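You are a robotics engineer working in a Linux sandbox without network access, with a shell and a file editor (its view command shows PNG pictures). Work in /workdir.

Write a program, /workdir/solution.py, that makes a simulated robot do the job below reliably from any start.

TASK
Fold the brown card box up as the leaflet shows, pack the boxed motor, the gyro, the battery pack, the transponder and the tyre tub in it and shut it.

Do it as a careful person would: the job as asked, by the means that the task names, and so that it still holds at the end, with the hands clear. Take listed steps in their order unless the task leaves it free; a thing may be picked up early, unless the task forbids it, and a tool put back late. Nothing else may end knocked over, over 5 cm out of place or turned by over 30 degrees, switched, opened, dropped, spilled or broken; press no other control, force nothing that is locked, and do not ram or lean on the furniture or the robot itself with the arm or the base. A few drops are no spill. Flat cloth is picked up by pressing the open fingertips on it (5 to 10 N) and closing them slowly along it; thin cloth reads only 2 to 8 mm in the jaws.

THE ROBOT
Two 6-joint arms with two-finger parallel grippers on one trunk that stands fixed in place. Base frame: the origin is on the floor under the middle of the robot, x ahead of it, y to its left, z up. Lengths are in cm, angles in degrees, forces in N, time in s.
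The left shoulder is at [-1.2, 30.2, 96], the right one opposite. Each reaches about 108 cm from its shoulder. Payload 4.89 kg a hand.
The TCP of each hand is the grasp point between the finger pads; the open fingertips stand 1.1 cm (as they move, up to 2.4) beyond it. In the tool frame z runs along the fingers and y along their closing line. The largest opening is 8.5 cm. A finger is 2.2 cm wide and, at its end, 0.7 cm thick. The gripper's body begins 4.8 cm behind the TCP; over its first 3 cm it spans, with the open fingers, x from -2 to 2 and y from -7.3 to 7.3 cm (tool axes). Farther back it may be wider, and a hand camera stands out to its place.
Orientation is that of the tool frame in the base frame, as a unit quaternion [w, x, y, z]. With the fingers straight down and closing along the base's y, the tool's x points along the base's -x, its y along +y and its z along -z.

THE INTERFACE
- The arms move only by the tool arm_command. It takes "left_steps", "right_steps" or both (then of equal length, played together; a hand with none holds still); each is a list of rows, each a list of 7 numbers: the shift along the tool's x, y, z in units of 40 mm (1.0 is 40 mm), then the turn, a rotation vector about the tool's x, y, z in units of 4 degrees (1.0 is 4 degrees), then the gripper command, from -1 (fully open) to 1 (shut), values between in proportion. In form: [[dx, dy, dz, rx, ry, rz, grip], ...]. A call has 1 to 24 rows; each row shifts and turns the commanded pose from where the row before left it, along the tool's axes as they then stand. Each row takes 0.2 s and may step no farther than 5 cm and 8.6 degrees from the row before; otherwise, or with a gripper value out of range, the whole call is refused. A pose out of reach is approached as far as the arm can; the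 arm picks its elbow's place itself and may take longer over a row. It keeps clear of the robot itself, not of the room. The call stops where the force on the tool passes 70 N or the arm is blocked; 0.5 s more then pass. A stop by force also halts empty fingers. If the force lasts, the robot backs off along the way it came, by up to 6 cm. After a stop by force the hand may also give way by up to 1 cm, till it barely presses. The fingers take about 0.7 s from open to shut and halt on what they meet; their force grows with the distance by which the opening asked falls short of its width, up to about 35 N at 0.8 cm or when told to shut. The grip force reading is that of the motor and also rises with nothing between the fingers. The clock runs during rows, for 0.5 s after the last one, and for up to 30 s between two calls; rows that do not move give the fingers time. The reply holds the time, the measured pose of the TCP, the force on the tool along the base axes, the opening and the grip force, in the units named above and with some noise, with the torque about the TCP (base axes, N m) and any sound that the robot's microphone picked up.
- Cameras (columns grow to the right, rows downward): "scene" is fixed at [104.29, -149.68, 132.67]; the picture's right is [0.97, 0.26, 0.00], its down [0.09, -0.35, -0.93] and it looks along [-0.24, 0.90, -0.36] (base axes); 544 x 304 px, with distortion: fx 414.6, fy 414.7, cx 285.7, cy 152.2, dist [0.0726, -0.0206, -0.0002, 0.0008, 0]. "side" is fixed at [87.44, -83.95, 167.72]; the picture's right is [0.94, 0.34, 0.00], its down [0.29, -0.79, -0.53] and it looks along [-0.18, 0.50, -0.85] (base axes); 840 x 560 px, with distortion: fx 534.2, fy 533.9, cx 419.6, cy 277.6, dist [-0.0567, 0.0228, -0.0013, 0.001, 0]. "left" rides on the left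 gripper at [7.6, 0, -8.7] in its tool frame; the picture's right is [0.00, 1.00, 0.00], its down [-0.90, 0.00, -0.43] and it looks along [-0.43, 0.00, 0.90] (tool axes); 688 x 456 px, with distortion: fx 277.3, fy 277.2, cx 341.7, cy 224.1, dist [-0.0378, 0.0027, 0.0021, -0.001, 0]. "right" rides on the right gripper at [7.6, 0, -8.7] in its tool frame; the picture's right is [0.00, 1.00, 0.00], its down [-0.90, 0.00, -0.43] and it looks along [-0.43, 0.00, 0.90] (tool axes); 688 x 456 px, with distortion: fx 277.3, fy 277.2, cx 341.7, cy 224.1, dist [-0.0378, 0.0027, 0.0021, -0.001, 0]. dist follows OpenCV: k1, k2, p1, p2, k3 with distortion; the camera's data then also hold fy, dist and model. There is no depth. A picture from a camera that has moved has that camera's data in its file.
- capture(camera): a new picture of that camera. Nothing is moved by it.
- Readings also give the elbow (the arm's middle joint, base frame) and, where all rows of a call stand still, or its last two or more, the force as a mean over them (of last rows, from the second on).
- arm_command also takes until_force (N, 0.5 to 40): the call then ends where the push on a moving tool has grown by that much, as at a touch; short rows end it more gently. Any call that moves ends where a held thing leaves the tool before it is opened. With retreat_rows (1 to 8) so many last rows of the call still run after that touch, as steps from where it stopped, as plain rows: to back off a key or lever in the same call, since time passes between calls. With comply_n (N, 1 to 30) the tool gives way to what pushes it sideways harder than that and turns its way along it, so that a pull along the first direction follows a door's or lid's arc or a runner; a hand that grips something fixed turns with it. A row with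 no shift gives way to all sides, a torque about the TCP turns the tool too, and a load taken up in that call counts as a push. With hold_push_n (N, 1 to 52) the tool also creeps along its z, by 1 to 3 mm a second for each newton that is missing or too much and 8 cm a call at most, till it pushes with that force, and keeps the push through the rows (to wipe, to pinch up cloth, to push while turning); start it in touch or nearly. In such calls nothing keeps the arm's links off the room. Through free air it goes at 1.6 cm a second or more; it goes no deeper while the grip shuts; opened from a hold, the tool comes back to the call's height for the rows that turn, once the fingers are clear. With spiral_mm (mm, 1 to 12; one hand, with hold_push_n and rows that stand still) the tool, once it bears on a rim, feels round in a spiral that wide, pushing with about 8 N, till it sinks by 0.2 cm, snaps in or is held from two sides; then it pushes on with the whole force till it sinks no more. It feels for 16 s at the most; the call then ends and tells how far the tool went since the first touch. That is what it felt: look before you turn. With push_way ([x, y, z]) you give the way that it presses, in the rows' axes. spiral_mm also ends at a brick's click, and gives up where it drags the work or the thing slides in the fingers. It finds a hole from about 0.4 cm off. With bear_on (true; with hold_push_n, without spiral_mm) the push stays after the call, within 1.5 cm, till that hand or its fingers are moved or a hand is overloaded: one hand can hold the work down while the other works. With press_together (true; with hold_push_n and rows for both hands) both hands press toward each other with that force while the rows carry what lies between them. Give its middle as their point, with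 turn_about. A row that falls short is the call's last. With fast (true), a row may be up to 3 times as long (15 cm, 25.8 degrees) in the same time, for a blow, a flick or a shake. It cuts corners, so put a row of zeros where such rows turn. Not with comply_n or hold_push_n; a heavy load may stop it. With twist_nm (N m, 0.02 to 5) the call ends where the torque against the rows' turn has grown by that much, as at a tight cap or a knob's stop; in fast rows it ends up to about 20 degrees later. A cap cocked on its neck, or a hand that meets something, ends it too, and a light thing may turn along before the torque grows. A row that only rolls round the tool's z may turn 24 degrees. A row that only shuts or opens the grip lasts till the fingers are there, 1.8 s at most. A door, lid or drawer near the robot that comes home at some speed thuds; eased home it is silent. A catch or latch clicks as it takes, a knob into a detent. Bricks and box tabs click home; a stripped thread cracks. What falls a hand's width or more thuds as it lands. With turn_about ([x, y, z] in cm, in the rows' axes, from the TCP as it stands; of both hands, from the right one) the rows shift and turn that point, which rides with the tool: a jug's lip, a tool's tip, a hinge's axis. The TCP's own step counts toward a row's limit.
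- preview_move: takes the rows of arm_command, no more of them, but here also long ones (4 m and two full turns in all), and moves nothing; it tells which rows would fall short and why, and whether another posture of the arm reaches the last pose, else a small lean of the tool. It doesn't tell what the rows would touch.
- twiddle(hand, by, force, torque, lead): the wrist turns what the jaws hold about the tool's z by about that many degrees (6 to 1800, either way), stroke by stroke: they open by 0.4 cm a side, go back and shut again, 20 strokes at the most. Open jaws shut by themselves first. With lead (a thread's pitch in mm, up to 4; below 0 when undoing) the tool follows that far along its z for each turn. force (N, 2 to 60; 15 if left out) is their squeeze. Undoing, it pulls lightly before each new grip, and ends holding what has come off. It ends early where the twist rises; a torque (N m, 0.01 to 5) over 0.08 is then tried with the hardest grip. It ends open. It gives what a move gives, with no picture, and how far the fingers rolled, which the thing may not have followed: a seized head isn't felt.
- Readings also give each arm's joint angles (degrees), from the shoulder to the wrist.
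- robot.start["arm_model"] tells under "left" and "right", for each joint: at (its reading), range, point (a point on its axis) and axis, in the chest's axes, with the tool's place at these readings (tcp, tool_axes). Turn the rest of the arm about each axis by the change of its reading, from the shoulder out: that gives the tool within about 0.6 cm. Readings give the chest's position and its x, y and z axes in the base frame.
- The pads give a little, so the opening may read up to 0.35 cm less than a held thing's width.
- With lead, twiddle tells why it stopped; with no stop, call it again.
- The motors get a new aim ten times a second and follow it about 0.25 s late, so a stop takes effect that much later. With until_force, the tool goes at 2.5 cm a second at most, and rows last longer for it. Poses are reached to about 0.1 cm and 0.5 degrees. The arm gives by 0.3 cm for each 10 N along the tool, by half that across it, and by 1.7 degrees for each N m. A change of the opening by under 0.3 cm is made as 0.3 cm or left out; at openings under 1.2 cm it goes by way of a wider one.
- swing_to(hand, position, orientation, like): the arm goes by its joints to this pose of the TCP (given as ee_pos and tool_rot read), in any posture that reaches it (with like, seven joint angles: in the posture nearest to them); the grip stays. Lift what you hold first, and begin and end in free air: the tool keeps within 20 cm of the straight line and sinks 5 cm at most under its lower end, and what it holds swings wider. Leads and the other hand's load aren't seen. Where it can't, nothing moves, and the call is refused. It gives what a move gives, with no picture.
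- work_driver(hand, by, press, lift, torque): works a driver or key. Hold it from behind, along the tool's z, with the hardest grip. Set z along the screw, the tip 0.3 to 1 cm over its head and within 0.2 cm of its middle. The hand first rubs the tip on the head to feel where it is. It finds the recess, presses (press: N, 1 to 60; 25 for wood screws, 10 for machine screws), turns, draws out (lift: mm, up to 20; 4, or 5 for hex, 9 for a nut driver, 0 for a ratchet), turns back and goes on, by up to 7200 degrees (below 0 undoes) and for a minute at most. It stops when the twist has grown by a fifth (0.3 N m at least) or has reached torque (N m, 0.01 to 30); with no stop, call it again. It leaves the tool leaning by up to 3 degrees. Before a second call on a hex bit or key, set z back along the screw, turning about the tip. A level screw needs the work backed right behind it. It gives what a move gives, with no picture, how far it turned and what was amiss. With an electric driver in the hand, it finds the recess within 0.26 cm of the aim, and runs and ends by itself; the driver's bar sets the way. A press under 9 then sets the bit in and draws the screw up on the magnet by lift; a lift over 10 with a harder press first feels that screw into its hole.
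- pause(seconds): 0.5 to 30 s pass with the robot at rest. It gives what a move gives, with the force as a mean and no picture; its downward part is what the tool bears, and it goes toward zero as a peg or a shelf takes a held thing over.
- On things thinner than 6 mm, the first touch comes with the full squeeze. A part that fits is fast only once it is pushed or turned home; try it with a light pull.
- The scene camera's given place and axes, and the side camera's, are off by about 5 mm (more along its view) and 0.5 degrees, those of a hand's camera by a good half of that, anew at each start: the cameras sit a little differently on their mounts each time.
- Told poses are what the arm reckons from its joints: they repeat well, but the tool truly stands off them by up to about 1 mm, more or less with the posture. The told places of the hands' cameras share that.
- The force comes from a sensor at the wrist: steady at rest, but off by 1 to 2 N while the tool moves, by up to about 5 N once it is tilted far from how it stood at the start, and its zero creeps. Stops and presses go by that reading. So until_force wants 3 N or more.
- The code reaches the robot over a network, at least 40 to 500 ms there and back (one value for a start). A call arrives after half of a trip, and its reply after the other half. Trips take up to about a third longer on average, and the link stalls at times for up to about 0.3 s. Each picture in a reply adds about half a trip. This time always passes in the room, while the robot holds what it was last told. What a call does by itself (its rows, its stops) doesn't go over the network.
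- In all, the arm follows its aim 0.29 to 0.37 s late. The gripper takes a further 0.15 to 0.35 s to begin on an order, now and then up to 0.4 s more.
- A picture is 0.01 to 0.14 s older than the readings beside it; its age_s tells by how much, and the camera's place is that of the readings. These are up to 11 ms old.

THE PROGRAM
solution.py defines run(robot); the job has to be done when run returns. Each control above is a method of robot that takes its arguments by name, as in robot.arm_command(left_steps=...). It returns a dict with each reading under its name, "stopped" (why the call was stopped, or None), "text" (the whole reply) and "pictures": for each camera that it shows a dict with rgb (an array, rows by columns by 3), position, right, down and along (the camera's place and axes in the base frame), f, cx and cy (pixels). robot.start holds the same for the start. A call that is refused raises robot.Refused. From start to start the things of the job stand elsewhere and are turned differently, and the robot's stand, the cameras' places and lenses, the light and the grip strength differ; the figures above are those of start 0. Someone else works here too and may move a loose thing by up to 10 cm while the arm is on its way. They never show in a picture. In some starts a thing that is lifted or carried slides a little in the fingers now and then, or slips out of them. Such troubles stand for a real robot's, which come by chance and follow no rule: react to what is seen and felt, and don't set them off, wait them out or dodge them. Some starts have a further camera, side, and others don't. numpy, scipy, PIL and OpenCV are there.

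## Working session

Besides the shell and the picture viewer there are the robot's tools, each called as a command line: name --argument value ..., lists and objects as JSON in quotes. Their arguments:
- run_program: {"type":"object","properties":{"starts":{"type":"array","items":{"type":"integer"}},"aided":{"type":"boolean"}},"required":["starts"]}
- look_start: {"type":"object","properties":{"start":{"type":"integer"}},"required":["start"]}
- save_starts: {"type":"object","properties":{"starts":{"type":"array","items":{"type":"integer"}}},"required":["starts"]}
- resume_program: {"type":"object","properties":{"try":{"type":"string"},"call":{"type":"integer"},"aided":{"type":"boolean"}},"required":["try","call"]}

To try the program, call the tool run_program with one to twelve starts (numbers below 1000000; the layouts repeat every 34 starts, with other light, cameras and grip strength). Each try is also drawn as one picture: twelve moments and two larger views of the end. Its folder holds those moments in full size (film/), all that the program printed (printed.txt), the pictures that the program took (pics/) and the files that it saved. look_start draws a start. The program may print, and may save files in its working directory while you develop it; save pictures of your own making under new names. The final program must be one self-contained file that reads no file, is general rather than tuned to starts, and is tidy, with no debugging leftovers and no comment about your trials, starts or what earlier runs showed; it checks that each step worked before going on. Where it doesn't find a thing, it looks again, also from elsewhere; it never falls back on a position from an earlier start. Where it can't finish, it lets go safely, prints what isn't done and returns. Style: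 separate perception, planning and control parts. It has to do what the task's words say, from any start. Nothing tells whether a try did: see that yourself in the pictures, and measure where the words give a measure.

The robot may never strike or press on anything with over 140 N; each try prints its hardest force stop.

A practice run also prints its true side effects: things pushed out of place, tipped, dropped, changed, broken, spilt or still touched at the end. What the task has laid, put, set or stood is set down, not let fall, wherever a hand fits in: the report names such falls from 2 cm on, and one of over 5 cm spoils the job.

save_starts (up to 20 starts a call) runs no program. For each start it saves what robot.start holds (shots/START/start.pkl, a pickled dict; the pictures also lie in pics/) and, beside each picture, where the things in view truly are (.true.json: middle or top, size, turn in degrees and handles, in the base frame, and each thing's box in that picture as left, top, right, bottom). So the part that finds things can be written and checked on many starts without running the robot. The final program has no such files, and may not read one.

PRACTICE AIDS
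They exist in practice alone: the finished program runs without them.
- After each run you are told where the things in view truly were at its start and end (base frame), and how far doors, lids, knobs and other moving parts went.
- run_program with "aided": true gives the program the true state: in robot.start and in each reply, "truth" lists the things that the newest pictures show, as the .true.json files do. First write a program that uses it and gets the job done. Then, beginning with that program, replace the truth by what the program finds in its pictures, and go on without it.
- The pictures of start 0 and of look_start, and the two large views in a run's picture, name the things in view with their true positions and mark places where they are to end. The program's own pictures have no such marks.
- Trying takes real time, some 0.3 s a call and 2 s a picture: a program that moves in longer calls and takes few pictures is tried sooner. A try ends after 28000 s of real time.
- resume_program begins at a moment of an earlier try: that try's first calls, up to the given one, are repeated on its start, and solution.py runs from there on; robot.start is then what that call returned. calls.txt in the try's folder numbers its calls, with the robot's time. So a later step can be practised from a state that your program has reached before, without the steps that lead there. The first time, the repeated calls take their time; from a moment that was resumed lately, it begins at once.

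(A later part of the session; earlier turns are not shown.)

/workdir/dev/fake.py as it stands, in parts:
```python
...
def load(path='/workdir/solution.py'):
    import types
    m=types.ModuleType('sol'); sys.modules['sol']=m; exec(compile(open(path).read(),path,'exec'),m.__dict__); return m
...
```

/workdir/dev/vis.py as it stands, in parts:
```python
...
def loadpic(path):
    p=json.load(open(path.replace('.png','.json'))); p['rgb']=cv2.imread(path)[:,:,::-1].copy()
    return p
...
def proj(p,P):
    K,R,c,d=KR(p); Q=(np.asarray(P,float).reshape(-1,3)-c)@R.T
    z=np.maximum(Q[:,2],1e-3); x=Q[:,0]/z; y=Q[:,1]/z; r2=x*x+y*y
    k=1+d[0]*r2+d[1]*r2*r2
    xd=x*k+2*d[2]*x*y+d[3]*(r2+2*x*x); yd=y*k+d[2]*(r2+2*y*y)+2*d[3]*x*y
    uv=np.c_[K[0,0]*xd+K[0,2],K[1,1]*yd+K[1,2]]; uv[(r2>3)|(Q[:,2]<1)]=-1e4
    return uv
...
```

```bash
cd /workdir; cat dev/dbg.py dev/e5.py dev/e6.py dev/mk.sh dev/vis.py; cat dev/fake.py dev/feas.py
```

```text
np.set_printoptions(precision=2, suppress=True, linewidth=200)
TRUTH={}
def note(arms):
    for t in arms.readings.get('truth') or []: TRUTH[t['name']]=t
def angles(arms):
    return {t['name'].replace('brown card box ',''):round(t['now']) for t in arms.readings.get('truth') or [] if 'now' in t}
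def snap(arms,cam='side',tag=''):
    arms.look(cam); note(arms); b=TRUTH['brown card box']
    print('  >>',tag,angles(arms),b['centre'],b['yaw'],b['tilt'])
def st(arms,box,h,tag=''):
    M=np.linalg.inv(box.place)@arms.place(h); E=box.place[:3,:3].T@(arms.place(h)[:3,3]-arms.aim[h].place[:3,3])
    print(f"{tag} {h} tip{M[:3,3]+M[:3,2]*tip_length(min(8.5,arms.width(h)))} err{E} F{(box.place[:3,:3].T@arms.force(h)).round(1)} w{arms.width(h)}")
def room45(d=0,lu=70):
    T=pose(heading(45)*(14.5+d)+74*Z,turn(Z,-45))
    return Room(T,T@pose([lu,35.7,0]))
FLOOR=[(x,y) for x in(-5,0,5) for y in(-3.5,0,3.5)]
LID=[(x,y) for x in(-4,0,4) for y in(16,19,22)]
def placer(box,rolled):
    return lambda path:[(p.rolled() if rolled else p).moved(box.place) for p in path]
def blocks_of(box,states): return sum((box.folded(f).blocks(without=('floor','lid','back')) for f in states),[])
def edge_fold(hands,box,cr,name,to,spots,press=9.0,stroke2=None,states=None,watch=(),marks=(),wide=.8):
    arms=hands.arms
    top=cr.pad((cr.length+wide,FREE_HEIGHT)); low=cr.pad((cr.length+wide,0.7))
    push=stroke2 or cr.push_over(to or 50)
    path=[top,low,*cr.lift(),*push,push[-1].shifted(6*Z)]
    hand,_,rolled=hands.prepare(box,[path],spots,blocks_of(box,states or [{name:a} for a in(0,90,to)]),box.blocks())
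    st(arms,box,other(hand),name+' hold'); P=placer(box,rolled); out=box.place[:3,:3]@cr.outward
    arms.follow(hand,P([low]),step=2.5,wait=2); f0=arms.settle(hand)
    arms.follow(hand,P([cr.pad((cr.length+0.5,-0.04))]),step=.3,wait=3); fz=(arms.force(hand)-f0)[2]
    arms.follow(hand,P([cr.pad((cr.length-0.1,-0.04+max(0,fz-2)/30))]),step=.15,wait=3)
    ok=arms.press(hand,-out,press,f0,most=1.0); st(arms,box,hand,f'edge {ok} fz{fz:.1f}')
    f=np.dot(arms.force(hand)-f0,out)
    e=np.dot(arms.aim[hand].place[:3,3]-P([cr.pad((cr.length,0))])[0].place[:3,3],out)+f/24; print('edge off',round(e,2))
    S=lambda path:[p.shifted(e*out) for p in P(path)]
    lift=S(cr.lift(0.5)); lift[1]=S([cr.pad(cr.face(6,cr.length-press/24))])[0]
    arms.follow(hand,lift[1:9],step=.3,wait=2); st(arms,box,hand,'lift')
    arms.follow(hand,lift[9:],step=1); push=S(push)
    sn(arms,box,*watch,cam=hand)
    if not to: arms.follow(hand,[lift[-1].shifted(2*out),lift[-1].shifted(3*out+8*Z)],step=2); return
    n=len(push)-6
    staged(arms,box,hand,push,(*marks,n),watch,step=.6)
    arms.follow(hand,push[n:]+[push[-1].shifted(6*Z)],step=1.2)
    sn(arms,box,*watch,cam=hand)
    return hand
def true_box(arms,folds={},cam='side'):
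    arms.look(cam); note(arms); b=TRUTH['brown card box']; c=np.array(b['centre'],float); c[2]=74; yaw=b['yaw']; ds=[]
    for t in arms.readings['truth']:
        loc={'back wall':(0,7.4),'left side':(-9.65,0),'right side':(9.65,0),'front wall':(0,-7.4)}.get(t['name'][15:])
        if loc: ds.append(np.clip(wrapped(bearing(np.array(t['pivot'])-c)-bearing(loc)-yaw),-.5,.5))
    if ds: yaw+=np.mean(ds)
    print('  box',c,round(yaw,1),{k:v for k,v in angles(arms).items() if abs(v)>1})
    return Box(pose(c,turn(Z,yaw)),dict(folds))
def drag(hands,box,goal,force,step,at=(0,2),hand='right'):
    arms=hands.arms
    p=fingertip_at(np.array([*at,CARD]),-Z,X,OPEN)
    opts=[sweep_of(hands.room,hand,[q.moved(box.place).shifted(8*Z),q.moved(box.place),q.moved(goal)]) for q in(p,p.rolled())]
    w=max((o for o in opts if o),key=lambda o:o.room); a,b,c=w.path
    hands.travel(hand,a,box.blocks())
    arms.follow(hand,[b.shifted(.6*Z)],step=2.5,wait=2); f0=arms.settle(hand)
    arms.follow(hand,[b.shifted(-.2*Z)],step=.3,wait=3); arms.press(hand,-Z,force,f0); st(arms,box,hand,'drag')
    c=c.shifted((arms.aim[hand].place[2,3]-c.place[2,3])*Z)
    arms.follow(hand,[c],step=step,wait=2); st(arms,box,hand,'drag')
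    arms.follow(hand,[c.shifted(8*Z)],step=2.5)
def sn(arms,box,*names,cam='side'):
    arms.look(cam); note(arms); b=TRUTH['brown card box']; a=angles(arms)
    print('     >>',[a.get(n) for n in names],'shift',carry(np.linalg.inv(box.place),b['centre']),round(b['yaw']-bearing(box.place[:3,0]),1),b['tilt'])
def ear_fold(hands,box,side,end,marks=()):
    arms=hands.arms; n=f'{side} {end} ear'; path=ear_stroke(side,end)
    hand,_,rolled=hands.prepare(box,[path],FLOOR,blocks_of(box,[{side:88,n:a} for a in(0,90,130,163)]),box.blocks())
    path=placer(box,rolled)(path)
    arms.follow(hand,path[1:2],step=2.5); i=2
    for j in (*marks,19):
        arms.follow(hand,path[i:j],step=.5,angle=3,wait=3); i=j; st(arms,box,hand,f'{n} {j}'); sn(arms,box,side+' side',n,cam=hand)
    arms.follow(hand,path[19:],step=1.5,angle=6); sn(arms,box,side+' side',n,cam=hand)
def resume_hold(hands,hand):
    arms=hands.arms; arms.aim[hand].width=0.; hands.hold=(hand,arms.aim[hand]); arms.aim[hand]=arms.aim[hand].shifted(-1.5*Z)
FW=['front wall','wall top','inner wall','left side','right side','left front ear','right front ear']
def staged(arms,box,hand,path,marks,watch,cam='side',**kw):
    i=0
    for j in marks:
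        arms.follow(hand,path[i:j],wait=3,**kw); i=j; st(arms,box,hand,j)
        for l in arms.readings['text'].split('\n'):
            if not l.startswith(('left','right','chest','clock','hardest','stops so')) and len(l)>8: print('TXT',l[:150])
        sn(arms,box,*watch,cam=cam)
def run(robot):
    arms=Arms(robot); room=room45(); hands=Hands(arms,room); note(arms); resume_hold(hands,'right')
    box=true_box(arms,{'left':71,'right':71,**{f'{s} {e} ear':88 for s in SIDES for e in ENDS}})
    edge_fold(hands,box,ROLL_CREASE,'top',152,FLOOR,press=6,states=[{'top':a} for a in(0,90,150)],watch=FW,marks=(9,))
    box=box.folded({'top':80})
    edge_fold(hands,box,FRONT_CREASE,'front',0,FLOOR,press=10,states=[{'front':50}],watch=FW,wide=3)
    box=box.folded({'front':24})
    path=roll_over_stroke()
    hand,_,rolled=hands.prepare(box,[path],FLOOR,blocks_of(box,[{'front':90,'top':a,'inner':b} for a,b in((80,4),(90,50))]),box.blocks())
    path=placer(box,rolled)(path); print(len(path))
    staged(arms,box,hand,path,(10,12,15,17,19,21,23,24),FW,step=.6,angle=3)
    arms.grip(hand,4); arms.follow(hand,[arms.aim[hand].shifted(8*Z)],step=2); sn(arms,box,*FW,cam=hand)
def run(robot):
    arms=Arms(robot); box=Box(pose([62.8,-23.7,74],turn(Z,41.9)),{})
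    st(arms,box,'left'); st(arms,box,'right'); sn(arms,box,'left side'); arms.look('left'); arms.look('right'); arms.look('scene')
#!/bin/bash
cd /workdir; cat src/a_geometry.py src/b_box.py src/c_arm.py src/e_strokes.py src/f_planning.py src/g_control.py dev/dbg.py "$@" > solution.py
import numpy as np, cv2, json, pickle, glob
def loadpic(path):
    p=json.load(open(path.replace('.png','.json'))); p['rgb']=cv2.imread(path)[:,:,::-1].copy()
    return p
def KR(p):
    K=np.array([[p['f'],0,p['cx']],[0,p.get('fy',p['f']),p['cy']],[0,0,1.]])
    R=np.array([p['right'],p['down'],p['along']],float)
    return K,R,np.array(p['position'],float),np.array(p.get('dist',[0]*5),float)
def proj(p,P):
    K,R,c,d=KR(p); Q=(np.asarray(P,float).reshape(-1,3)-c)@R.T
    z=np.maximum(Q[:,2],1e-3); x=Q[:,0]/z; y=Q[:,1]/z; r2=x*x+y*y
    k=1+d[0]*r2+d[1]*r2*r2
    xd=x*k+2*d[2]*x*y+d[3]*(r2+2*x*x); yd=y*k+d[2]*(r2+2*y*y)+2*d[3]*x*y
    uv=np.c_[K[0,0]*xd+K[0,2],K[1,1]*yd+K[1,2]]; uv[(r2>3)|(Q[:,2]<1)]=-1e4
    return uv
def back(p,uv,z):
    K,R,c,d=KR(p); n=cv2.undistortPoints(np.asarray(uv,float).reshape(-1,1,2),K,d).reshape(-1,2)
    r=np.c_[n,np.ones(len(n))]@R
    return c+r*((z-c[2])/r[:,2])[:,None]
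def ortho(p,o,ex,ey,xr,yr,s,z):
    xs=np.arange(xr[0],xr[1],1/s); ys=np.arange(yr[1],yr[0],-1/s)
    X,Y=np.meshgrid(xs,ys)
    P=np.array([o[0],o[1],z])+X.reshape(-1,1)*np.array([ex[0],ex[1],0])+Y.reshape(-1,1)*np.array([ey[0],ey[1],0])
    uv=proj(p,P).reshape(*X.shape,2).astype(np.float32)
    return cv2.remap(p['rgb'],uv[...,0],uv[...,1],cv2.INTER_CUBIC)
def truth(s):
    th={}
    for f in glob.glob(f'/workdir/shots/{s}/pics/*.true.json'):
        for t in json.load(open(f))['things']: th[t['name']]=t
    return th
import sys,pickle,time,numpy as np
from scipy.spatial.transform import Rotation as Rot
def load(path='/workdir/solution.py'):
    import types
    m=types.ModuleType('sol'); sys.modules['sol']=m; exec(compile(open(path).read(),path,'exec'),m.__dict__); return m
class Fake:
    class Refused(Exception): pass
    def __init__(s,m,start):
        s.m=m; s.start=pickle.load(open(f'/workdir/shots/{start}/start.pkl','rb')); s.t=0; s.calls=0
        s.T={h:m.pose(s.start[h+'_ee_pos'],Rot.from_quat(np.roll(s.start[h+'_tool_rot'],-1)).as_matrix()) for h in m.HANDS}
        s.w={h:8.5 for h in m.HANDS}; s.start['truth']=s.truth=[dict(name='brown card box',centre=0,yaw=0,tilt=0)]
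    def rep(s,stopped=None):
        r=dict(stopped=stopped,text='',clock=s.t,truth=s.truth)
        for h,T in s.T.items():
            q=s.m.joints_for(h,[T],slack=12)[0]; assert not np.isnan(q).any(),(h,T)
            tip=T[2,3]+T[2,2]*s.m.tip_length(s.w[h])
            r.update({h+'_ee_pos':T[:3,3].copy(),h+'_tool_rot':np.roll(Rot.from_matrix(T[:3,:3]).as_quat(),1),h+'_width':s.w[h],
              h+'_force':[0,0,max(0,74.7-tip)*24 if s.w[h]<.1 else 0],h+'_joint angles':[*q[:2],0,*q[2:]],h+'_grasp_force':0})
        return r
    def arm_command(s,left_steps=None,right_steps=None,until_force=None,**kw):
        s.calls+=1
        for h,rows in(('left',left_steps),('right',right_steps)):
            if not rows: continue
            assert len(rows)<=24
            for r in rows:
                r=np.array(r); assert np.linalg.norm(r[:3])*4<=5 and np.linalg.norm(r[3:6])*4<=8.6,r
                s.T[h]=s.T[h]@s.m.pose(r[:3]*4,Rot.from_rotvec(np.radians(r[3:6]*4)).as_matrix()); s.w[h]=(1-r[6])*4.25
            n=len(rows)
        s.t+=.2*n+.8
        return s.rep('touch' if until_force else None)
    def capture(s,camera): return dict(text='',pictures={camera:None},truth=s.truth)
if __name__=='__main__':
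    m=load(); f=Fake(m,int(sys.argv[1])); t=time.time(); m.run(f); print('sim',f.t,'calls',f.calls,'cpu',time.time()-t)
import sys,time; sys.path.insert(0,'/workdir/dev')
from fake import *
m=load(); globals().update(m.__dict__)
def edge_path(cr,to,push=None):
    push=push or cr.push_over(to)
    return [cr.pad((cr.length+1,FREE_HEIGHT)),cr.pad((cr.length+.8,.7)),*cr.lift(),*push,push[-1].shifted(6*Z)]
def steps():
    f={}
    for s in SIDES:
        p=PANELS[s]; yield s,[edge_path(Crease(p.hinge,p.outward,5.15,y),140) for y in(0,)],FLOOR,[{**f,s:a} for a in(0,90,140)]; f[s]=76
    for e in ENDS:
        for s in SIDES:
            n=f'{s} {e} ear'; yield n,[ear_stroke(s,e)],FLOOR,[{**f,s:88,n:a} for a in(0,90,130,163)]; f[n]=88
    yield 'raise',[edge_path(ROLL_CREASE,0,raise_front_stroke())],FLOOR,[{**f,'front':88,'top':53,'inner':53}]
    yield 'roll',[roll_over_stroke()],FLOOR,[{**f,'front':90,'top':a,'inner':a} for a in(25,45,70,90)]
    f.update(front=90,top=90,inner=90,left=90,right=90)
    for n,L,s in(('left wing',4.4,21),('right wing',4.4,21),('flap',4.3,0)):
        p=PANELS[n]; yield n,[edge_path(Crease(p.hinge*((1,0,1) if s else 1),p.outward,L,s),160)],LID,[{**f,n:a} for a in(0,90,160)]; f[n]=88
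def check(stand,d,u,v,yaw):
    T=pose(heading(90-stand)*(14.5+d)+74*Z,turn(Z,-stand)); room=Room(T,T@pose([70,35.7,0]))
    box=Box(T@pose([u,v,0],turn(Z,90+yaw)),{}); out=[]
    for n,paths,spots,states in steps():
        placed=[[p.moved(box.place) for p in path] for path in paths]; placed+=[[p.rolled() for p in path] for path in placed]
        blocks=sum((box.folded(f).blocks(without=('floor','lid','back')) for f in states),[])
        try:
            w,p=plan_held_work(room,box,placed,spots,blocks,None)
            out.append(f"{w.hand[0].upper()}{min(w.room,hold_room(room,other(w.hand),[p],blocks,w)[0],9.9):.1f}")
        except Trouble: out.append(' -- ')
    print(stand,d,u,v,yaw,' '.join(out),flush=True)
if __name__=='__main__' or 1:
    t=time.time()
    for a in eval(sys.argv[1]): check(*a)
    print(time.time()-t)
```

View /workdir/start0/pics/000_side.png

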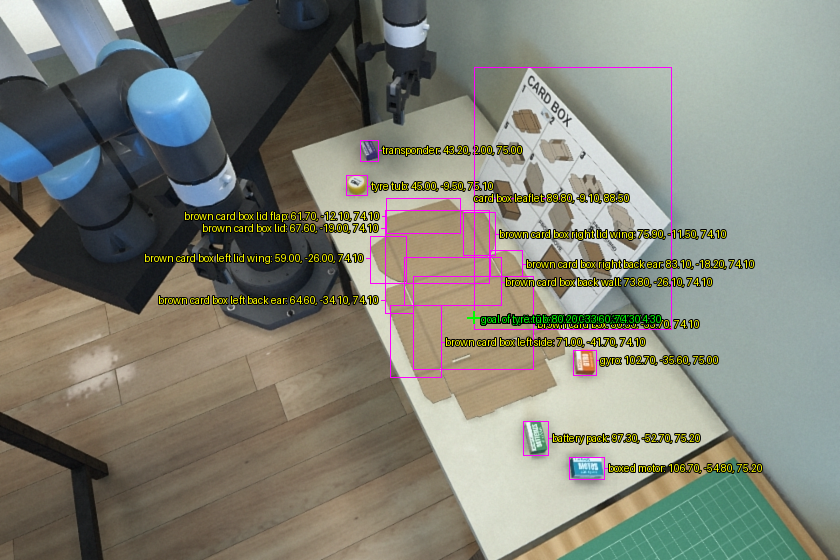

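```bash
cd /workdir; ls runs/028_start0 runs/028_start0/pics | head -70; cat runs/028_start0/calls.txt | tail -75 | cut -c1-150; cat runs/028_start0/printed.txt; ls tmp
```

```text
runs/028_start0:
calls.txt
film
film.png
pics
printed.txt
solution.py

runs/028_start0/pics:
179_side.json
179_side.png
200_right.json
200_right.png
203_side.json
203_side.png
205_side.json
205_side.png
207_right.json
207_right.png
226_right.json
226_right.png
231_side.json
231_side.png
233_side.json
233_side.png
235_side.json
235_side.png
237_side.json
237_side.png
240_side.json
240_side.png
242_side.json
242_side.png
244_side.json
244_side.png
246_side.json
246_side.png
249_right.json
249_right.png
128 291.5 s arm_command
129 293.9 s arm_command
130 295.6 s arm_command
131 301.2 s arm_command
132 302.3 s arm_command
133 303.7 s arm_command
134 309.2 s arm_command
135 314.3 s arm_command
136 314.4 s capture
137 317.8 s arm_command
138 317.8 s capture
139 320.3 s arm_command
140 321.8 s arm_command
141 325.4 s arm_command
142 331.9 s arm_command
143 334.2 s arm_command
144 336.2 s arm_command
145 337.5 s arm_command
146 340.1 s arm_command
147 342.0 s arm_command
148 346.5 s arm_command
149 348.4 s arm_command
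150 349.8 s arm_command
151 351.7 s arm_command
152 354.0 s arm_command
153 355.6 s arm_command
154 357.1 s arm_command
155 361.7 s arm_command
156 363.2 s arm_command
157 363.3 s capture
158 368.7 s arm_command
159 368.8 s capture
160 373.3 s arm_command
161 373.4 s capture
162 377.9 s arm_command
163 378.0 s capture
164 380.3 s arm_command
165 381.9 s arm_command
166 385.4 s arm_command
167 387.4 s arm_command
168 388.7 s arm_command
169 391.1 s arm_command
170 393.0 s arm_command
171 394.6 s arm_command
172 395.5 s arm_command
173 397.5 s arm_command
174 398.8 s arm_command
175 401.9 s arm_command
176 404.3 s arm_command
177 405.8 s arm_command
178 410.1 s arm_command
179 411.7 s arm_command
180 411.8 s capture
181 413.8 s arm_command
182 415.6 s arm_command
183 421.1 s arm_command
184 423.5 s arm_command
185 423.5 s capture
186 425.4 s arm_command
187 425.4 s capture
188 428.6 s arm_command
189 428.7 s capture
190 431.6 s arm_command
191 431.7 s capture
192 433.9 s arm_command
193 433.9 s capture
194 435.7 s arm_command
195 435.8 s capture
196 437.6 s arm_command
197 437.7 s capture
198 439.3 s arm_command
199 439.4 s capture
200 441.8 s arm_command
201 443.6 s arm_command
202 443.7 s capture
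  box [ 63.1 -23.8  74. ] 41.7 {'left side': 71, 'left front ear': 88, 'left back ear': 89, 'right back ear': 91, 'right side': 71, 'right front ear': 88}
top hold left tip[-4.97 -0.02  0.8 ] err[ 0.   -0.03  1.48] F[ 2.6  9.6 29.1] w0.0
edge True fz3.7 right tip[  0.07 -13.91   0.52] err[ 0.06 -0.31  0.06] F[ 1.1 -6.3  2.2] w8.58
edge off -0.12
lift right tip[  0.04 -11.84   4.82] err[ 0.03 -0.35  0.22] F[ 1.2 -7.4  3.3] w8.58
     >> [0, 13, 1, 71, 71, 88, 88] shift [-0.07 -0.07  0.1 ] 0.3 0
9 right tip[  0.04 -10.6    4.49] err[ 0.04 -0.26  0.17] F[-0.3 -3.9  2. ] w8.58
     >> [3, 50, 14, 71, 71, 88, 88] shift [-0.07 -0.07  0.1 ] 0.3 0
20 right tip[-0.02 -6.82  2.6 ] err[-0.03 -0.15  0.09] F[ 0.4 -2.7  2.1] w4.06
     >> [4, 141, 11, 71, 71, 91, 91] shift [-0.07 -0.07  0.1 ] 0.3 0
     >> [1, 74, 3, 71, None, 89, 88] shift [-0.07 -0.07  0.1 ] 0.3 0
front hold left tip[-0.05  3.56  0.58] err[-0.05  0.09  1.61] F[-0.7  7.5 30.3] w0.0
edge True fz3.1 right tip[-0.01 -8.46  0.53] err[-0.01 -0.39  0.09] F[  1.3 -10.1   1.4] w8.58
edge off 0.08
lift right tip[-0.02 -6.57  4.37] err[-0.01 -0.27  0.12] F[-0.9 -7.   2.9] w8.58
     >> [22, 75, 3, None, 71, 88, 88] shift [-0.07 -0.07  0.1 ] 0.3 0
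24
10 right tip[-0.05 -5.23  5.66] err[-0.05 -0.09 -0.2 ] F[-1.  -3.1 -4.2] w8.51
     >> [69, 73, 3, None, 71, 89, 89] shift [ 0.01 -0.14  0.1 ] 0.3 0
12 right tip[-0.07 -4.22  5.99] err[-0.07 -0.22 -0.13] F[-0.9 -4.4 -3.1] w8.51
     >> [85, 63, 2, None, 71, 106, 106] shift [ 0.01 -0.14  0.1 ] 0.3 0
15 right tip[-0.05 -5.79  4.89] err[-0.05 -0.29  0.17] F[-2.1 -5.8  3.6] w5.92
     >> [77, 80, 7, None, 76, 110, 110] shift [ 0.01 -0.14  0.1 ] 0.3 0
17 right tip[-0.05 -5.78  4.35] err[-0.05 -0.31  0.47] F[-4.7 -4.  10.8] w5.7
     >> [77, 89, 9, None, 84, 119, 118] shift [ 0.01 -0.14  0.1 ] 0.3 0
19 right tip[-0.04 -5.75  3.96] err[-0.04 -0.06  0.73] F[-7.8  1.8 18.9] w5.7
     >> [78, 94, 11, None, 92, 123, 123] shift [ 0.01 -0.14  0.1 ] 0.3 0
21 right tip[-0.04 -5.92  3.71] err[-0.04  0.23  0.94] F[-5.6  9.8 23.6] w5.7
     >> [78, 92, 13, None, 92, 122, 122] shift [ 0.01 -0.14  0.1 ] 0.3 0
23 right tip[-0.01 -6.22  3.62] err[-0.02  0.51  1.1 ] F[-8.9 17.2 28.9] w5.63
     >> [74, 88, 21, None, 92, 119, 118] shift [-0.06 -0.22  0.1 ] 0.3 0
24 right tip[-0.01 -6.57  3.53] err[-0.02  0.44  1.02] F[-6.5 17.5 26.7] w5.6
     >> [71, 79, 34, None, 92, 114, 113] shift [-0.06 -0.22  0.1 ] 0.3 0
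     >> [44, 71, 35, None, 76, 82, 82] shift [-0.13 -0.15  2.7 ] 0.3 20
a.png
b.png
geo.py
side0.png
side12.png
sil.py
sum.py
t1.py
```

```bash
cd /workdir; cat > tmp/leaf.py <<'E'
import sys; sys.path.insert(0,'dev')
from vis import *
import glob
best=[]
for f in sorted(glob.glob('runs/*/pics/*_left.png')+glob.glob('runs/*/pics/*_right.png')+glob.glob('shots/*/pics/*_left.png')):
    try: p=loadpic(f)
    except Exception as e: continue
    c=np.array([89.8,-9.1,88.5]); uv=proj(p,[c])[0]
    d=np.linalg.norm(c-p['position'])
    if 100<uv[0]<588 and 80<uv[1]<380 and 'runs' in f: best.append((d,f,uv))
for b in sorted(best,key=lambda b:b[0])[:8]: print(b)
E
python3 tmp/leaf.py
python3 - <<'E'
import cv2,numpy as np
ims=[cv2.imread(f'/workdir/runs/028_start0/pics/{n}_side.png') for n in (231,233,235,237,240,244)]
crop=[cv2.resize(i[190:370,340:520],None,fx=2.5,fy=2.5,interpolation=cv2.INTER_CUBIC) for i in ims]
cv2.imwrite('/workdir/tmp/a.png',np.vstack([np.hstack(crop[:3]),np.hstack(crop[3:])]))
E
```

```text
(np.float64(24.424108990913055), 'runs/003_start0/pics/007_right.png', array([451.06041992, 257.38187222]))
(np.float64(24.468716762429533), 'runs/003_start0/pics/009_right.png', array([230.69264165, 256.5087249 ]))
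(np.float64(31.101708956261547), 'runs/003_start0/pics/005_right.png', array([341.10062864, 240.56738426]))
```

View /workdir/tmp/a.png

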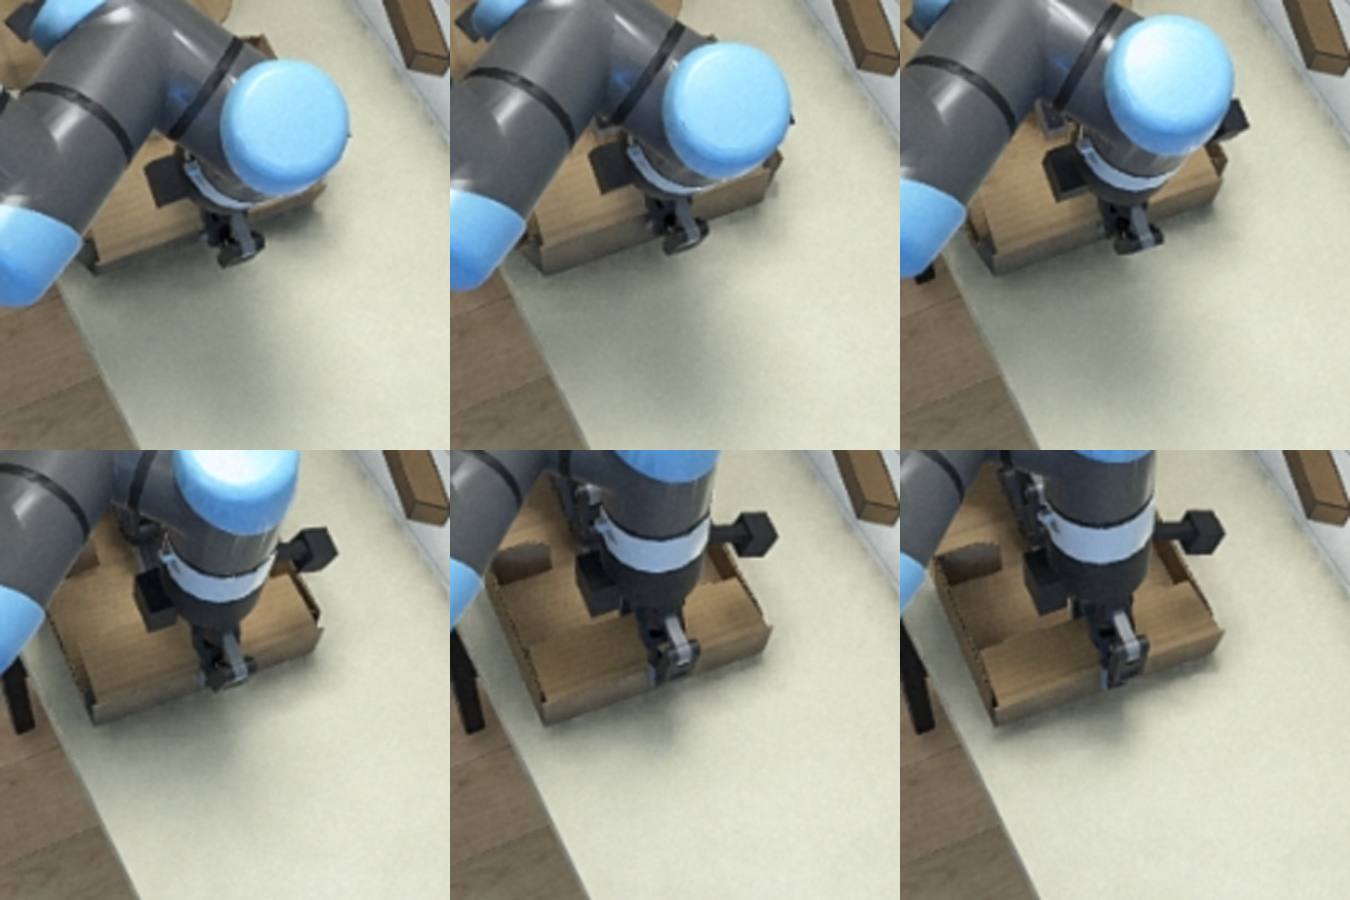

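```bash
cd /workdir; python3 - <<'E'
import cv2,numpy as np
a=cv2.imread('/workdir/runs/003_start0/pics/005_right.png')
cv2.imwrite('/workdir/tmp/a.png',cv2.resize(a[40:440,100:600],None,fx=2.6,fy=2.6,interpolation=cv2.INTER_CUBIC))
E
cat shots/0/pics/000_side.true.json | python3 -c "
import json,sys
for t in json.load(sys.stdin)['things']: print({k:v for k,v in t.items() if k!='box'})"
```

```text
{'name': 'brown card box', 'centre': [80.3, -33.7, 74.1], 'size': [19.3, 14.8, 0.3], 'yaw': 41.0, 'tilt': 0, 'foot_top_z': [74.0, 74.3]}
{'name': 'boxed motor', 'centre': [106.7, -54.8, 75.2], 'size': [4.8, 3.0, 2.4], 'yaw': 19.0, 'tilt': 0, 'foot_top_z': [74.0, 76.4]}
{'name': 'brown card box inside', 'top': [80.2, -33.6, 74.3], 'size': [16.6, 11.1], 'yaw': 41.0}
{'name': 'gyro', 'centre': [102.7, -35.6, 75.0], 'size': [4.2, 3.2, 2.0], 'yaw': 107.0, 'tilt': 0, 'foot_top_z': [74.0, 76.0]}
{'name': 'battery pack', 'centre': [97.3, -52.7, 75.2], 'size': [5.0, 2.6, 2.5], 'yaw': 117.0, 'tilt': 0, 'foot_top_z': [74.0, 76.5]}
{'name': 'transponder', 'centre': [43.2, 2.0, 75.0], 'size': [4.6, 2.8, 2.0], 'yaw': 131.0, 'tilt': 0, 'foot_top_z': [74.0, 76.0]}
{'name': 'tyre tub', 'centre': [45.0, -9.5, 75.1], 'size': [4.4, 4.4, 2.3], 'yaw': 168.0, 'tilt': 0, 'foot_top_z': [74.0, 76.3]}
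{'name': 'brown card box lid flap', 'centre': [61.7, -12.1, 74.1], 'handles': [[60.8, -11.1, 74.1]], 'moves': 'turns', 'axis': [0.76, 0.65, 0.0], 'pivot': [63.1, -13.7, 74.1], 'now': 0.0, 'shut_open': [90.0, 0.0]}
{'name': 'brown card box lid', 'centre': [67.6, -19.0, 74.1], 'moves': 'turns', 'axis': [0.76, 0.65, 0.0], 'pivot': [72.1, -24.2, 74.1], 'now': 0.0, 'shut_open': [90.0, 0.0]}
{'name': 'brown card box right lid wing', 'centre': [75.9, -11.5, 74.1], 'handles': [[76.3, -9.5, 74.1]], 'moves': 'turns', 'axis': [0.65, -0.76, 0.0], 'pivot': [74.6, -13.0, 74.1], 'now': 0.0, 'shut_open': [90.0, 0.0]}
{'name': 'brown card box left lid wing', 'centre': [59.0, -26.0, 74.1], 'handles': [[57.0, -26.1, 74.1]], 'moves': 'turns', 'axis': [-0.65, 0.76, 0.0], 'pivot': [60.6, -25.0, 74.1], 'now': 0.0, 'shut_open': [90.0, 0.0]}
{'name': 'card box leaflet', 'centre': [89.8, -9.1, 88.5], 'size': [42.0, 13.6, 29.0], 'yaw': -45.0, 'tilt': 0, 'foot_top_z': [74.0, 103.0]}
{'name': 'brown card box back wall', 'centre': [73.8, -26.1, 74.1], 'moves': 'turns', 'axis': [0.76, 0.65, 0.0], 'pivot': [75.4, -28.1, 74.1], 'now': -0.0, 'shut_open': [90.0, 0.0]}
{'name': 'brown card box left back ear', 'centre': [64.6, -34.1, 74.1], 'handles': [[63.9, -31.8, 74.1]], 'moves': 'turns', 'axis': [0.76, 0.65, 0.0], 'pivot': [66.4, -36.3, 74.1], 'now': 0.0, 'shut_open': [90.0, 0.0]}
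{'name': 'brown card box right back ear', 'centre': [83.1, -18.2, 74.1], 'handles': [[81.3, -16.8, 74.1]], 'moves': 'turns', 'axis': [0.76, 0.65, 0.0], 'pivot': [85.0, -20.3, 74.1], 'now': 0.0, 'shut_open': [90.0, 0.0]}
{'name': 'brown card box left side', 'centre': [71.0, -41.7, 74.1], 'moves': 'turns', 'axis': [-0.65, 0.76, 0.0], 'pivot': [73.0, -40.0, 74.1], 'now': 0.0, 'shut_open': [90.0, 0.0]}
```

View /workdir/tmp/a.png

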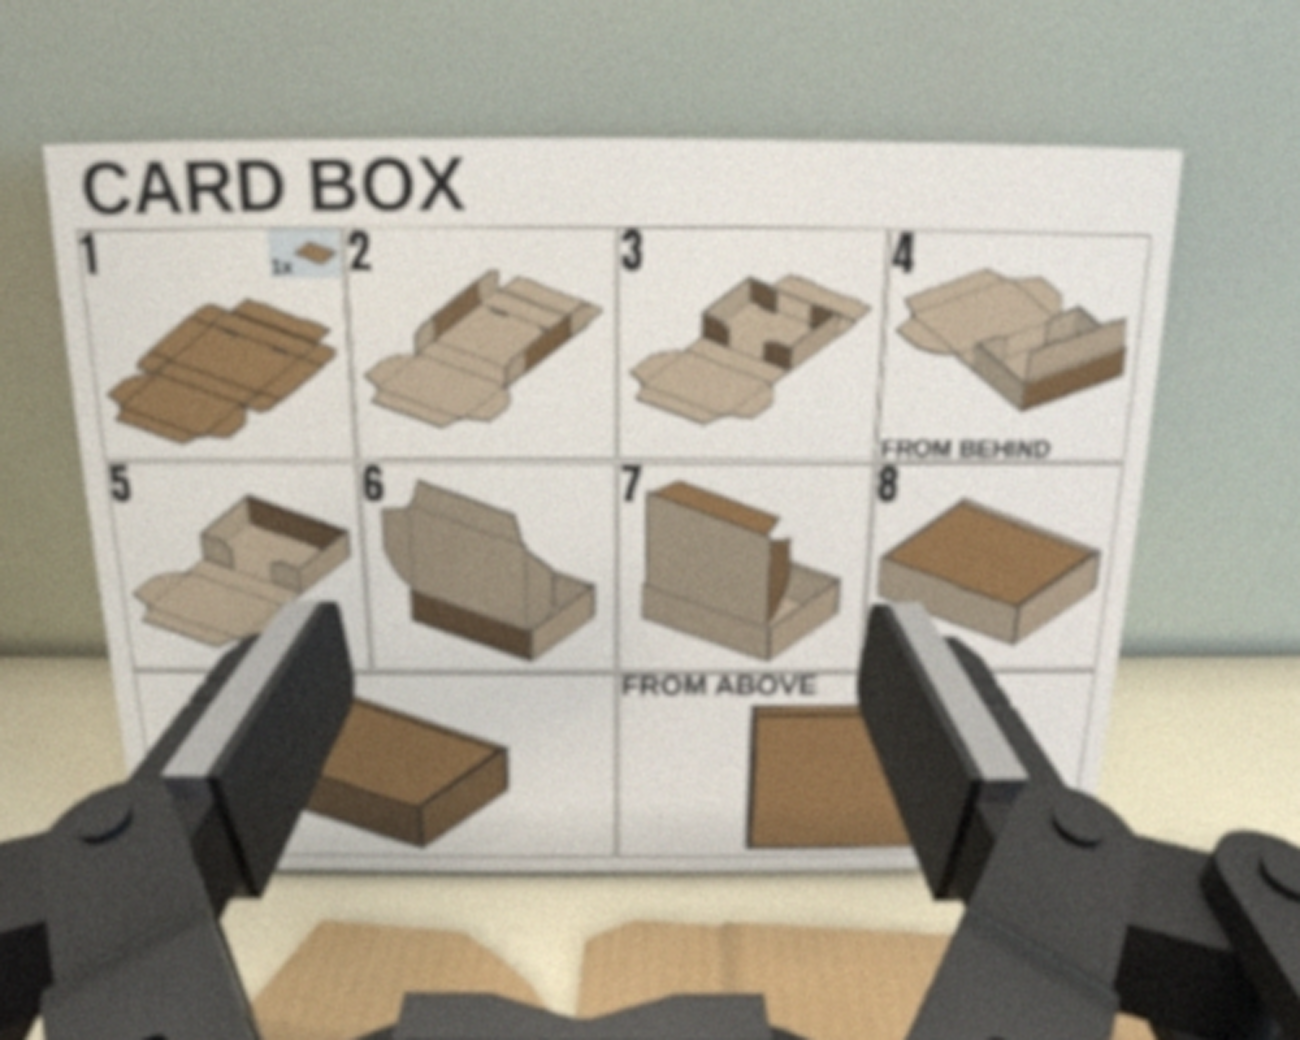

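```bash
cd /workdir; grep -h -o -E ".{0,120}side': 1[4-7][0-9].{0,160}" runs/*/printed.txt | head; grep -l -E "side': 1[4-7][0-9]" runs/*/printed.txt; for r in 022 023 024 025; do echo == $r; tail -n 22 runs/${r}_start0/printed.txt | cut -c1-200; done
```

```text
   >> {'left side': 145.3} [60.2, -23.8, 74.1] 43.0 0
   >> {'left side': 159.3} [60.2, -23.8, 74.1] 43.0 0
runs/014_start0/printed.txt
== 022
     >> [5] shift [ 0.29 -0.13  0.1 ] 0.1 0
12 right tip[-10.06  -0.05   1.24] err[-0.2  -0.05 -0.14] F[-9.6  0.1 -1.7] w8.58
 left tip[ 5.24 -0.12  0.79] err[ 0.2  -0.09  0.  ] F[ 4.   3.8 18. ] w0.0
     >> [10] shift [ 0.29 -0.13  0.1 ] 0.1 0
18 right tip[-9.94 -0.02  1.69] err[-0.18 -0.03 -0.15] F[-8.6 -1.4 -1.9] w8.58
 left tip[ 5.29 -0.11  0.78] err[ 0.25 -0.08 -0.01] F[ 4.3  3.7 18.1] w0.0
     >> [15] shift [ 0.29 -0.13  0.1 ] 0.1 0
24 right tip[-9.8  -0.02  2.13] err[-0.2  -0.02 -0.16] F[-8.6 -0.1 -1.1] w8.58
 left tip[ 5.29 -0.11  0.78] err[ 0.25 -0.08 -0.01] F[ 4.6  3.8 18.2] w0.0
     >> [20] shift [ 0.29 -0.13  0.1 ] 0.1 0
30 right tip[-9.57 -0.03  2.61] err[-0.16 -0.03 -0.11] F[-8.8 -0.5 -0.5] w8.58
 left tip[ 5.29 -0.12  0.78] err[ 0.26 -0.09 -0.01] F[ 4.6  3.6 18.1] w0.0
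     >> [26] shift [ 0.29 -0.13  0.1 ] 0.1 0
36 right tip[-9.36 -0.02  3.03] err[-0.19 -0.02 -0.09] F[-9.2 -0.9  0.4] w8.58
 left tip[ 5.29 -0.12  0.78] err[ 0.26 -0.09 -0.01] F[ 4.8  3.4 18.1] w0.0
     >> [32] shift [ 0.29 -0.13  0.1 ] 0.1 0
42 right tip[-9.09 -0.    3.44] err[-0.21 -0.   -0.05] F[-9.   0.5  1.8] w8.58
 left tip[ 5.31 -0.12  0.78] err[ 0.27 -0.08 -0.01] F[ 5.   3.5 18. ] w0.0
     >> [37] shift [ 0.29 -0.13  0.1 ] 0.1 0
48 right tip[-8.73 -0.05  3.88] err[-0.17 -0.05  0.04] F[-8.8 -0.5  2.5] w8.58
 left tip[ 5.31 -0.12  0.78] err[ 0.27 -0.08 -0.01] F[ 4.9  3.  18.1] w0.0
     >> [43] shift [ 0.29 -0.13  0.1 ] 0.1 0
== 023
 left tip[ 5.35 -0.08  1.16] err[0. 0. 0.] F[6.1 1.7 6.6] w0.0
 right tip[-8.75  0.01  4.01] err[0. 0. 0.] F[-7.3 -0.7 -1.4] w8.58
     >> [23] shift [ 1.14 -0.08  0.9 ] 0.1 4
== 024
  box [ 62.8 -23.7  74. ] 41.9 {}
left hold left tip[ 5.03 -0.08  0.78] err[ 0.05 -0.05  1.47] F[-0.4  9.  27.1] w0.0
edge True fz0.2 right tip[-10.34  -0.07   0.32] err[-0.24 -0.08 -0.09] F[-7.  -0.5 -0.6] w8.51
edge off -0.17
lift right tip[-8.69 -0.1   3.95] err[-0.21 -0.11 -0.  ] F[-9.   0.5  3.1] w8.58
     >> [19, 0, 0] shift [ 0.15 -0.13  0.1 ] 0.1 0
over right tip[-4.76 -0.07  3.02] err[-0.04 -0.07  0.13] F[-3.3 -0.1  5. ] w4.03
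     >> [136, -2, -2] shift [ 0.15 -0.13  0.1 ] 0.1 0
     >> [70, -1, -1] shift [ 0.15 -0.13  0.1 ] 0.1 0
  box [ 63.  -23.7  74. ] 42.0 {'left side': 70}
right hold left tip[-0.02  3.48  0.97] err[-0.04  0.01  1.61] F[ 1.4  7.1 29.3] w0.0
edge True fz3.0 right tip[10.38 -0.05  0.52] err[ 0.33 -0.05  0.08] F[10.2 -0.6  1.3] w8.58
edge off -0.11
lift right tip[ 8.84 -0.06  4.06] err[ 0.29 -0.06  0.11] F[ 7.8 -0.2  2.4] w8.58
     >> [18, 0, 0] shift [-0.14 -0.01  0.1 ] -0.0 0
over right tip[ 4.9  -0.01  3.02] err[ 0.11 -0.01  0.13] F[2.5 0.1 4.2] w4.06
     >> [135, -2, -2] shift [-0.14 -0.01  0.1 ] -0.0 0
     >> [70, -1, -1] shift [-0.14 -0.01  0.1 ] -0.0 0
  box [ 62.9 -23.8  74. ] 41.8 {'right side': 70, 'left side': 70}
== 025
  box [ 62.9 -23.8  74. ] 41.8 {'right side': 70, 'left side': 70}
left front ear 7 right tip[-9.86 -7.06  3.23] err[-0.04 -0.01  0.03] F[-1.4 -0.9 -0.6] w7.23
     >> [89, 38] shift [-0.  -0.   0.1] 0.2 0
left front ear 11 right tip[-8.99 -6.31  3.25] err[-0.06 -0.07  0.03] F[-0.5 -0.9  0. ] w6.02
     >> [86, 80] shift [-0.  -0.   0.1] 0.2 0
left front ear 15 right tip[-8.81 -5.29  3.31] err[ 0.05 -0.09  0.12] F[-1.2 -0.8 -1.6] w3.9
     >> [87, 121] shift [-0.  -0.   0.1] 0.2 0
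left front ear 19 right tip[-9.5  -4.58  3.36] err[ 0.01 -0.1   0.16] F[-0.2 -1.1  0.7] w1.34
     >> [87, 165] shift [ 0.07 -0.07  0.1 ] 0.2 0
     >> [71, 89] shift [ 0.07 -0.07  0.1 ] 0.2 0
right front ear 19 right tip[ 9.56 -4.57  3.31] err[ 0.06 -0.1   0.11] F[-0.2 -1.  -0.3] w1.44
     >> [86, 164] shift [ 0.07 -0.07  0.1 ] 0.2 0
     >> [71, 88] shift [ 0.07 -0.07  0.1 ] 0.2 0
left back ear 19 right tip[-9.53  4.41  3.26] err[-0.02 -0.04  0.06] F[-0.   0.6  0.8] w1.34
     >> [86, 165] shift [ 0.07 -0.07  0.1 ] 0.2 0
     >> [71, 89] shift [ 0.07 -0.07  0.1 ] 0.2 0
right back ear 19 left tip[9.56 4.52 3.2 ] err[ 0.04  0.05 -0.  ] F[0.7 0.9 0.8] w1.41
     >> [88, 163] shift [ 0.15 -0.13  0.1 ] 0.2 0
     >> [71, 91] shift [ 0.15 -0.13  0.1 ] 0.2 0
  box [ 63.1 -23.8  74. ] 41.7 {'left side': 71, 'left front ear': 88, 'left back ear': 89, 'right back ear': 91, 'right side': 71, 'right front ear': 88}
```

```bash
cd /workdir; cat runs/014_start0/printed.txt | cut -c1-220 | tail -30; ls runs/014_start0/pics; grep -n "" runs/024_start0/calls.txt | sed -n '36,90p' | awk '{printf "%s ", $0} END {print ""}' | cut -c1-2000
```

```text
 right tip[-17.29   0.08  -1.75] F[ 1.06 -0.03  0.  ] w0.0 
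15 right tip[-15.18   0.07  -0.51] F[-4.36 -0.73 -2.1 ] w0.0 
   >> {'left side': 9.1} [60.0, -23.9, 74.1] 43.0 0
   >> {'left side': 0.7} [60.0, -23.9, 74.1] 43.0 0
30 right tip[-14.83   0.05   0.76] F[-6.18 -1.36 -1.8 ] w0.0 
   >> {'left side': 24.5} [60.1, -23.9, 74.1] 43.0 0
   >> {'left side': 9.1} [60.1, -23.9, 74.1] 43.0 0
45 right tip[-13.93   0.07   1.95] F[-5.79 -0.36  0.3 ] w0.0 
   >> {'left side': 42.3} [60.1, -23.9, 74.1] 43.0 0
   >> {'left side': 19.0} [60.1, -23.9, 74.1] 43.0 0
60 right tip[-12.78   0.09   2.76] F[-3.48  0.37  0.  ] w0.0 
   >> {'left side': 58.6} [60.1, -23.9, 74.1] 43.0 0
   >> {'left side': 28.3} [60.1, -23.9, 74.1] 43.0 0
90 right tip[-10.2    0.09   3.36] F[-3.46 -0.2  -1.2 ] w0.0 
   >> {'left side': 97.3} [60.1, -23.9, 74.1] 43.0 0
   >> {'left side': 49.9} [60.1, -23.9, 74.1] 43.0 0
110 right tip[-9.43  0.08  3.9 ] F[-2.97  0.03 -1.  ] w0.0 
   >> {'left side': 107.2} [60.1, -23.9, 74.1] 43.0 0
   >> {'left side': 56.8} [60.1, -23.9, 74.1] 43.0 0
130 right tip[-7.94  0.03  3.54] F[-2.73 -0.88  0.7 ] w0.0 
   >> {'left side': 128.1} [60.1, -23.9, 74.1] 43.0 0
   >> {'left side': 67.9} [60.1, -23.9, 74.1] 43.0 0
150 right tip[-6.97  0.05  2.66] F[-8.12 -0.51  5.4 ] w0.0 
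   >> {'left side': 145.3} [60.2, -23.8, 74.1] 43.0 0
   >> {'left side': 80.5} [60.2, -23.8, 74.1] 43.0 0
165 right tip[-6.43  0.06  1.77] F[-9.29 -1.33  8.3 ] w0.0 
   >> {'left side': 159.3} [60.2, -23.8, 74.1] 43.0 0
   >> {'left side': 89.4} [60.2, -23.8, 74.1] 43.0 0
   >> {'left side': 89.4} [60.2, -23.8, 74.1] 43.0 0
070_side.json
070_side.png
075_side.json
075_side.png
077_side.json
077_side.png
080_side.json
080_side.png
082_side.json
082_side.png
085_side.json
085_side.png
087_side.json
087_side.png
090_side.json
090_side.png
092_side.json
092_side.png
095_side.json
095_side.png
097_side.json
097_side.png
100_side.json
100_side.png
102_side.json
102_side.png
105_side.json
105_side.png
107_side.json
107_side.png
111_side.json
111_side.png
114_side.json
114_side.png
118_side.json
118_side.png
121_side.json
121_side.png
125_side.json
125_side.png
36:36 72.8 s arm_command 37:37 73.8 s arm_command 38:38 75.0 s arm_command 39:39 75.1 s capture 40:40 81.9 s arm_command 41:41 85.3 s arm_command 42:42 87.2 s arm_command 43:43 88.6 s arm_command 44:44 90.9 s arm_command 45:45 92.9 s arm_command 46:46 99.3 s arm_command 47:47 103.9 s arm_command 48:48 105.8 s arm_command 49:49 107.2 s arm_command 50:50 109.1 s arm_command 51:51 111.2 s arm_command 52:52 113.0 s arm_command 53:53 117.3 s arm_command 54:54 118.9 s arm_command 55:55 119.0 s capture 56:56 124.6 s arm_command 57:57 126.9 s arm_command 58:58 127.0 s capture 59:59 130.4 s arm_command 60:60 130.5 s capture 61:61 130.6 s capture 62:62 133.2 s arm_command 63:63 134.8 s arm_command 64:64 141.2 s arm_command 65:65 142.8 s arm_command 66:66 147.5 s arm_command 67:67 149.5 s arm_command 68:68 150.8 s arm_command 69:69 153.2 s arm_command 70:70 155.2 s arm_command 71:71 156.7 s arm_command 72:72 161.2 s arm_command 73:73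 163.1 s arm_command 74:74 164.4 s arm_command 75:75 166.4 s arm_command 76:76 168.7 s arm_command 77:77 170.5 s arm_command 78:78 172.0 s arm_command 79:79 176.3 s arm_command 80:80 177.9 s arm_command 81:81 178.0 s capture 82:82 183.6 s arm_command 83:83 185.9 s arm_command 84:84 186.0 s capture 85:85 189.4 s arm_command 86:86 189.5 s capture 87:87 189.6 s capture 
```

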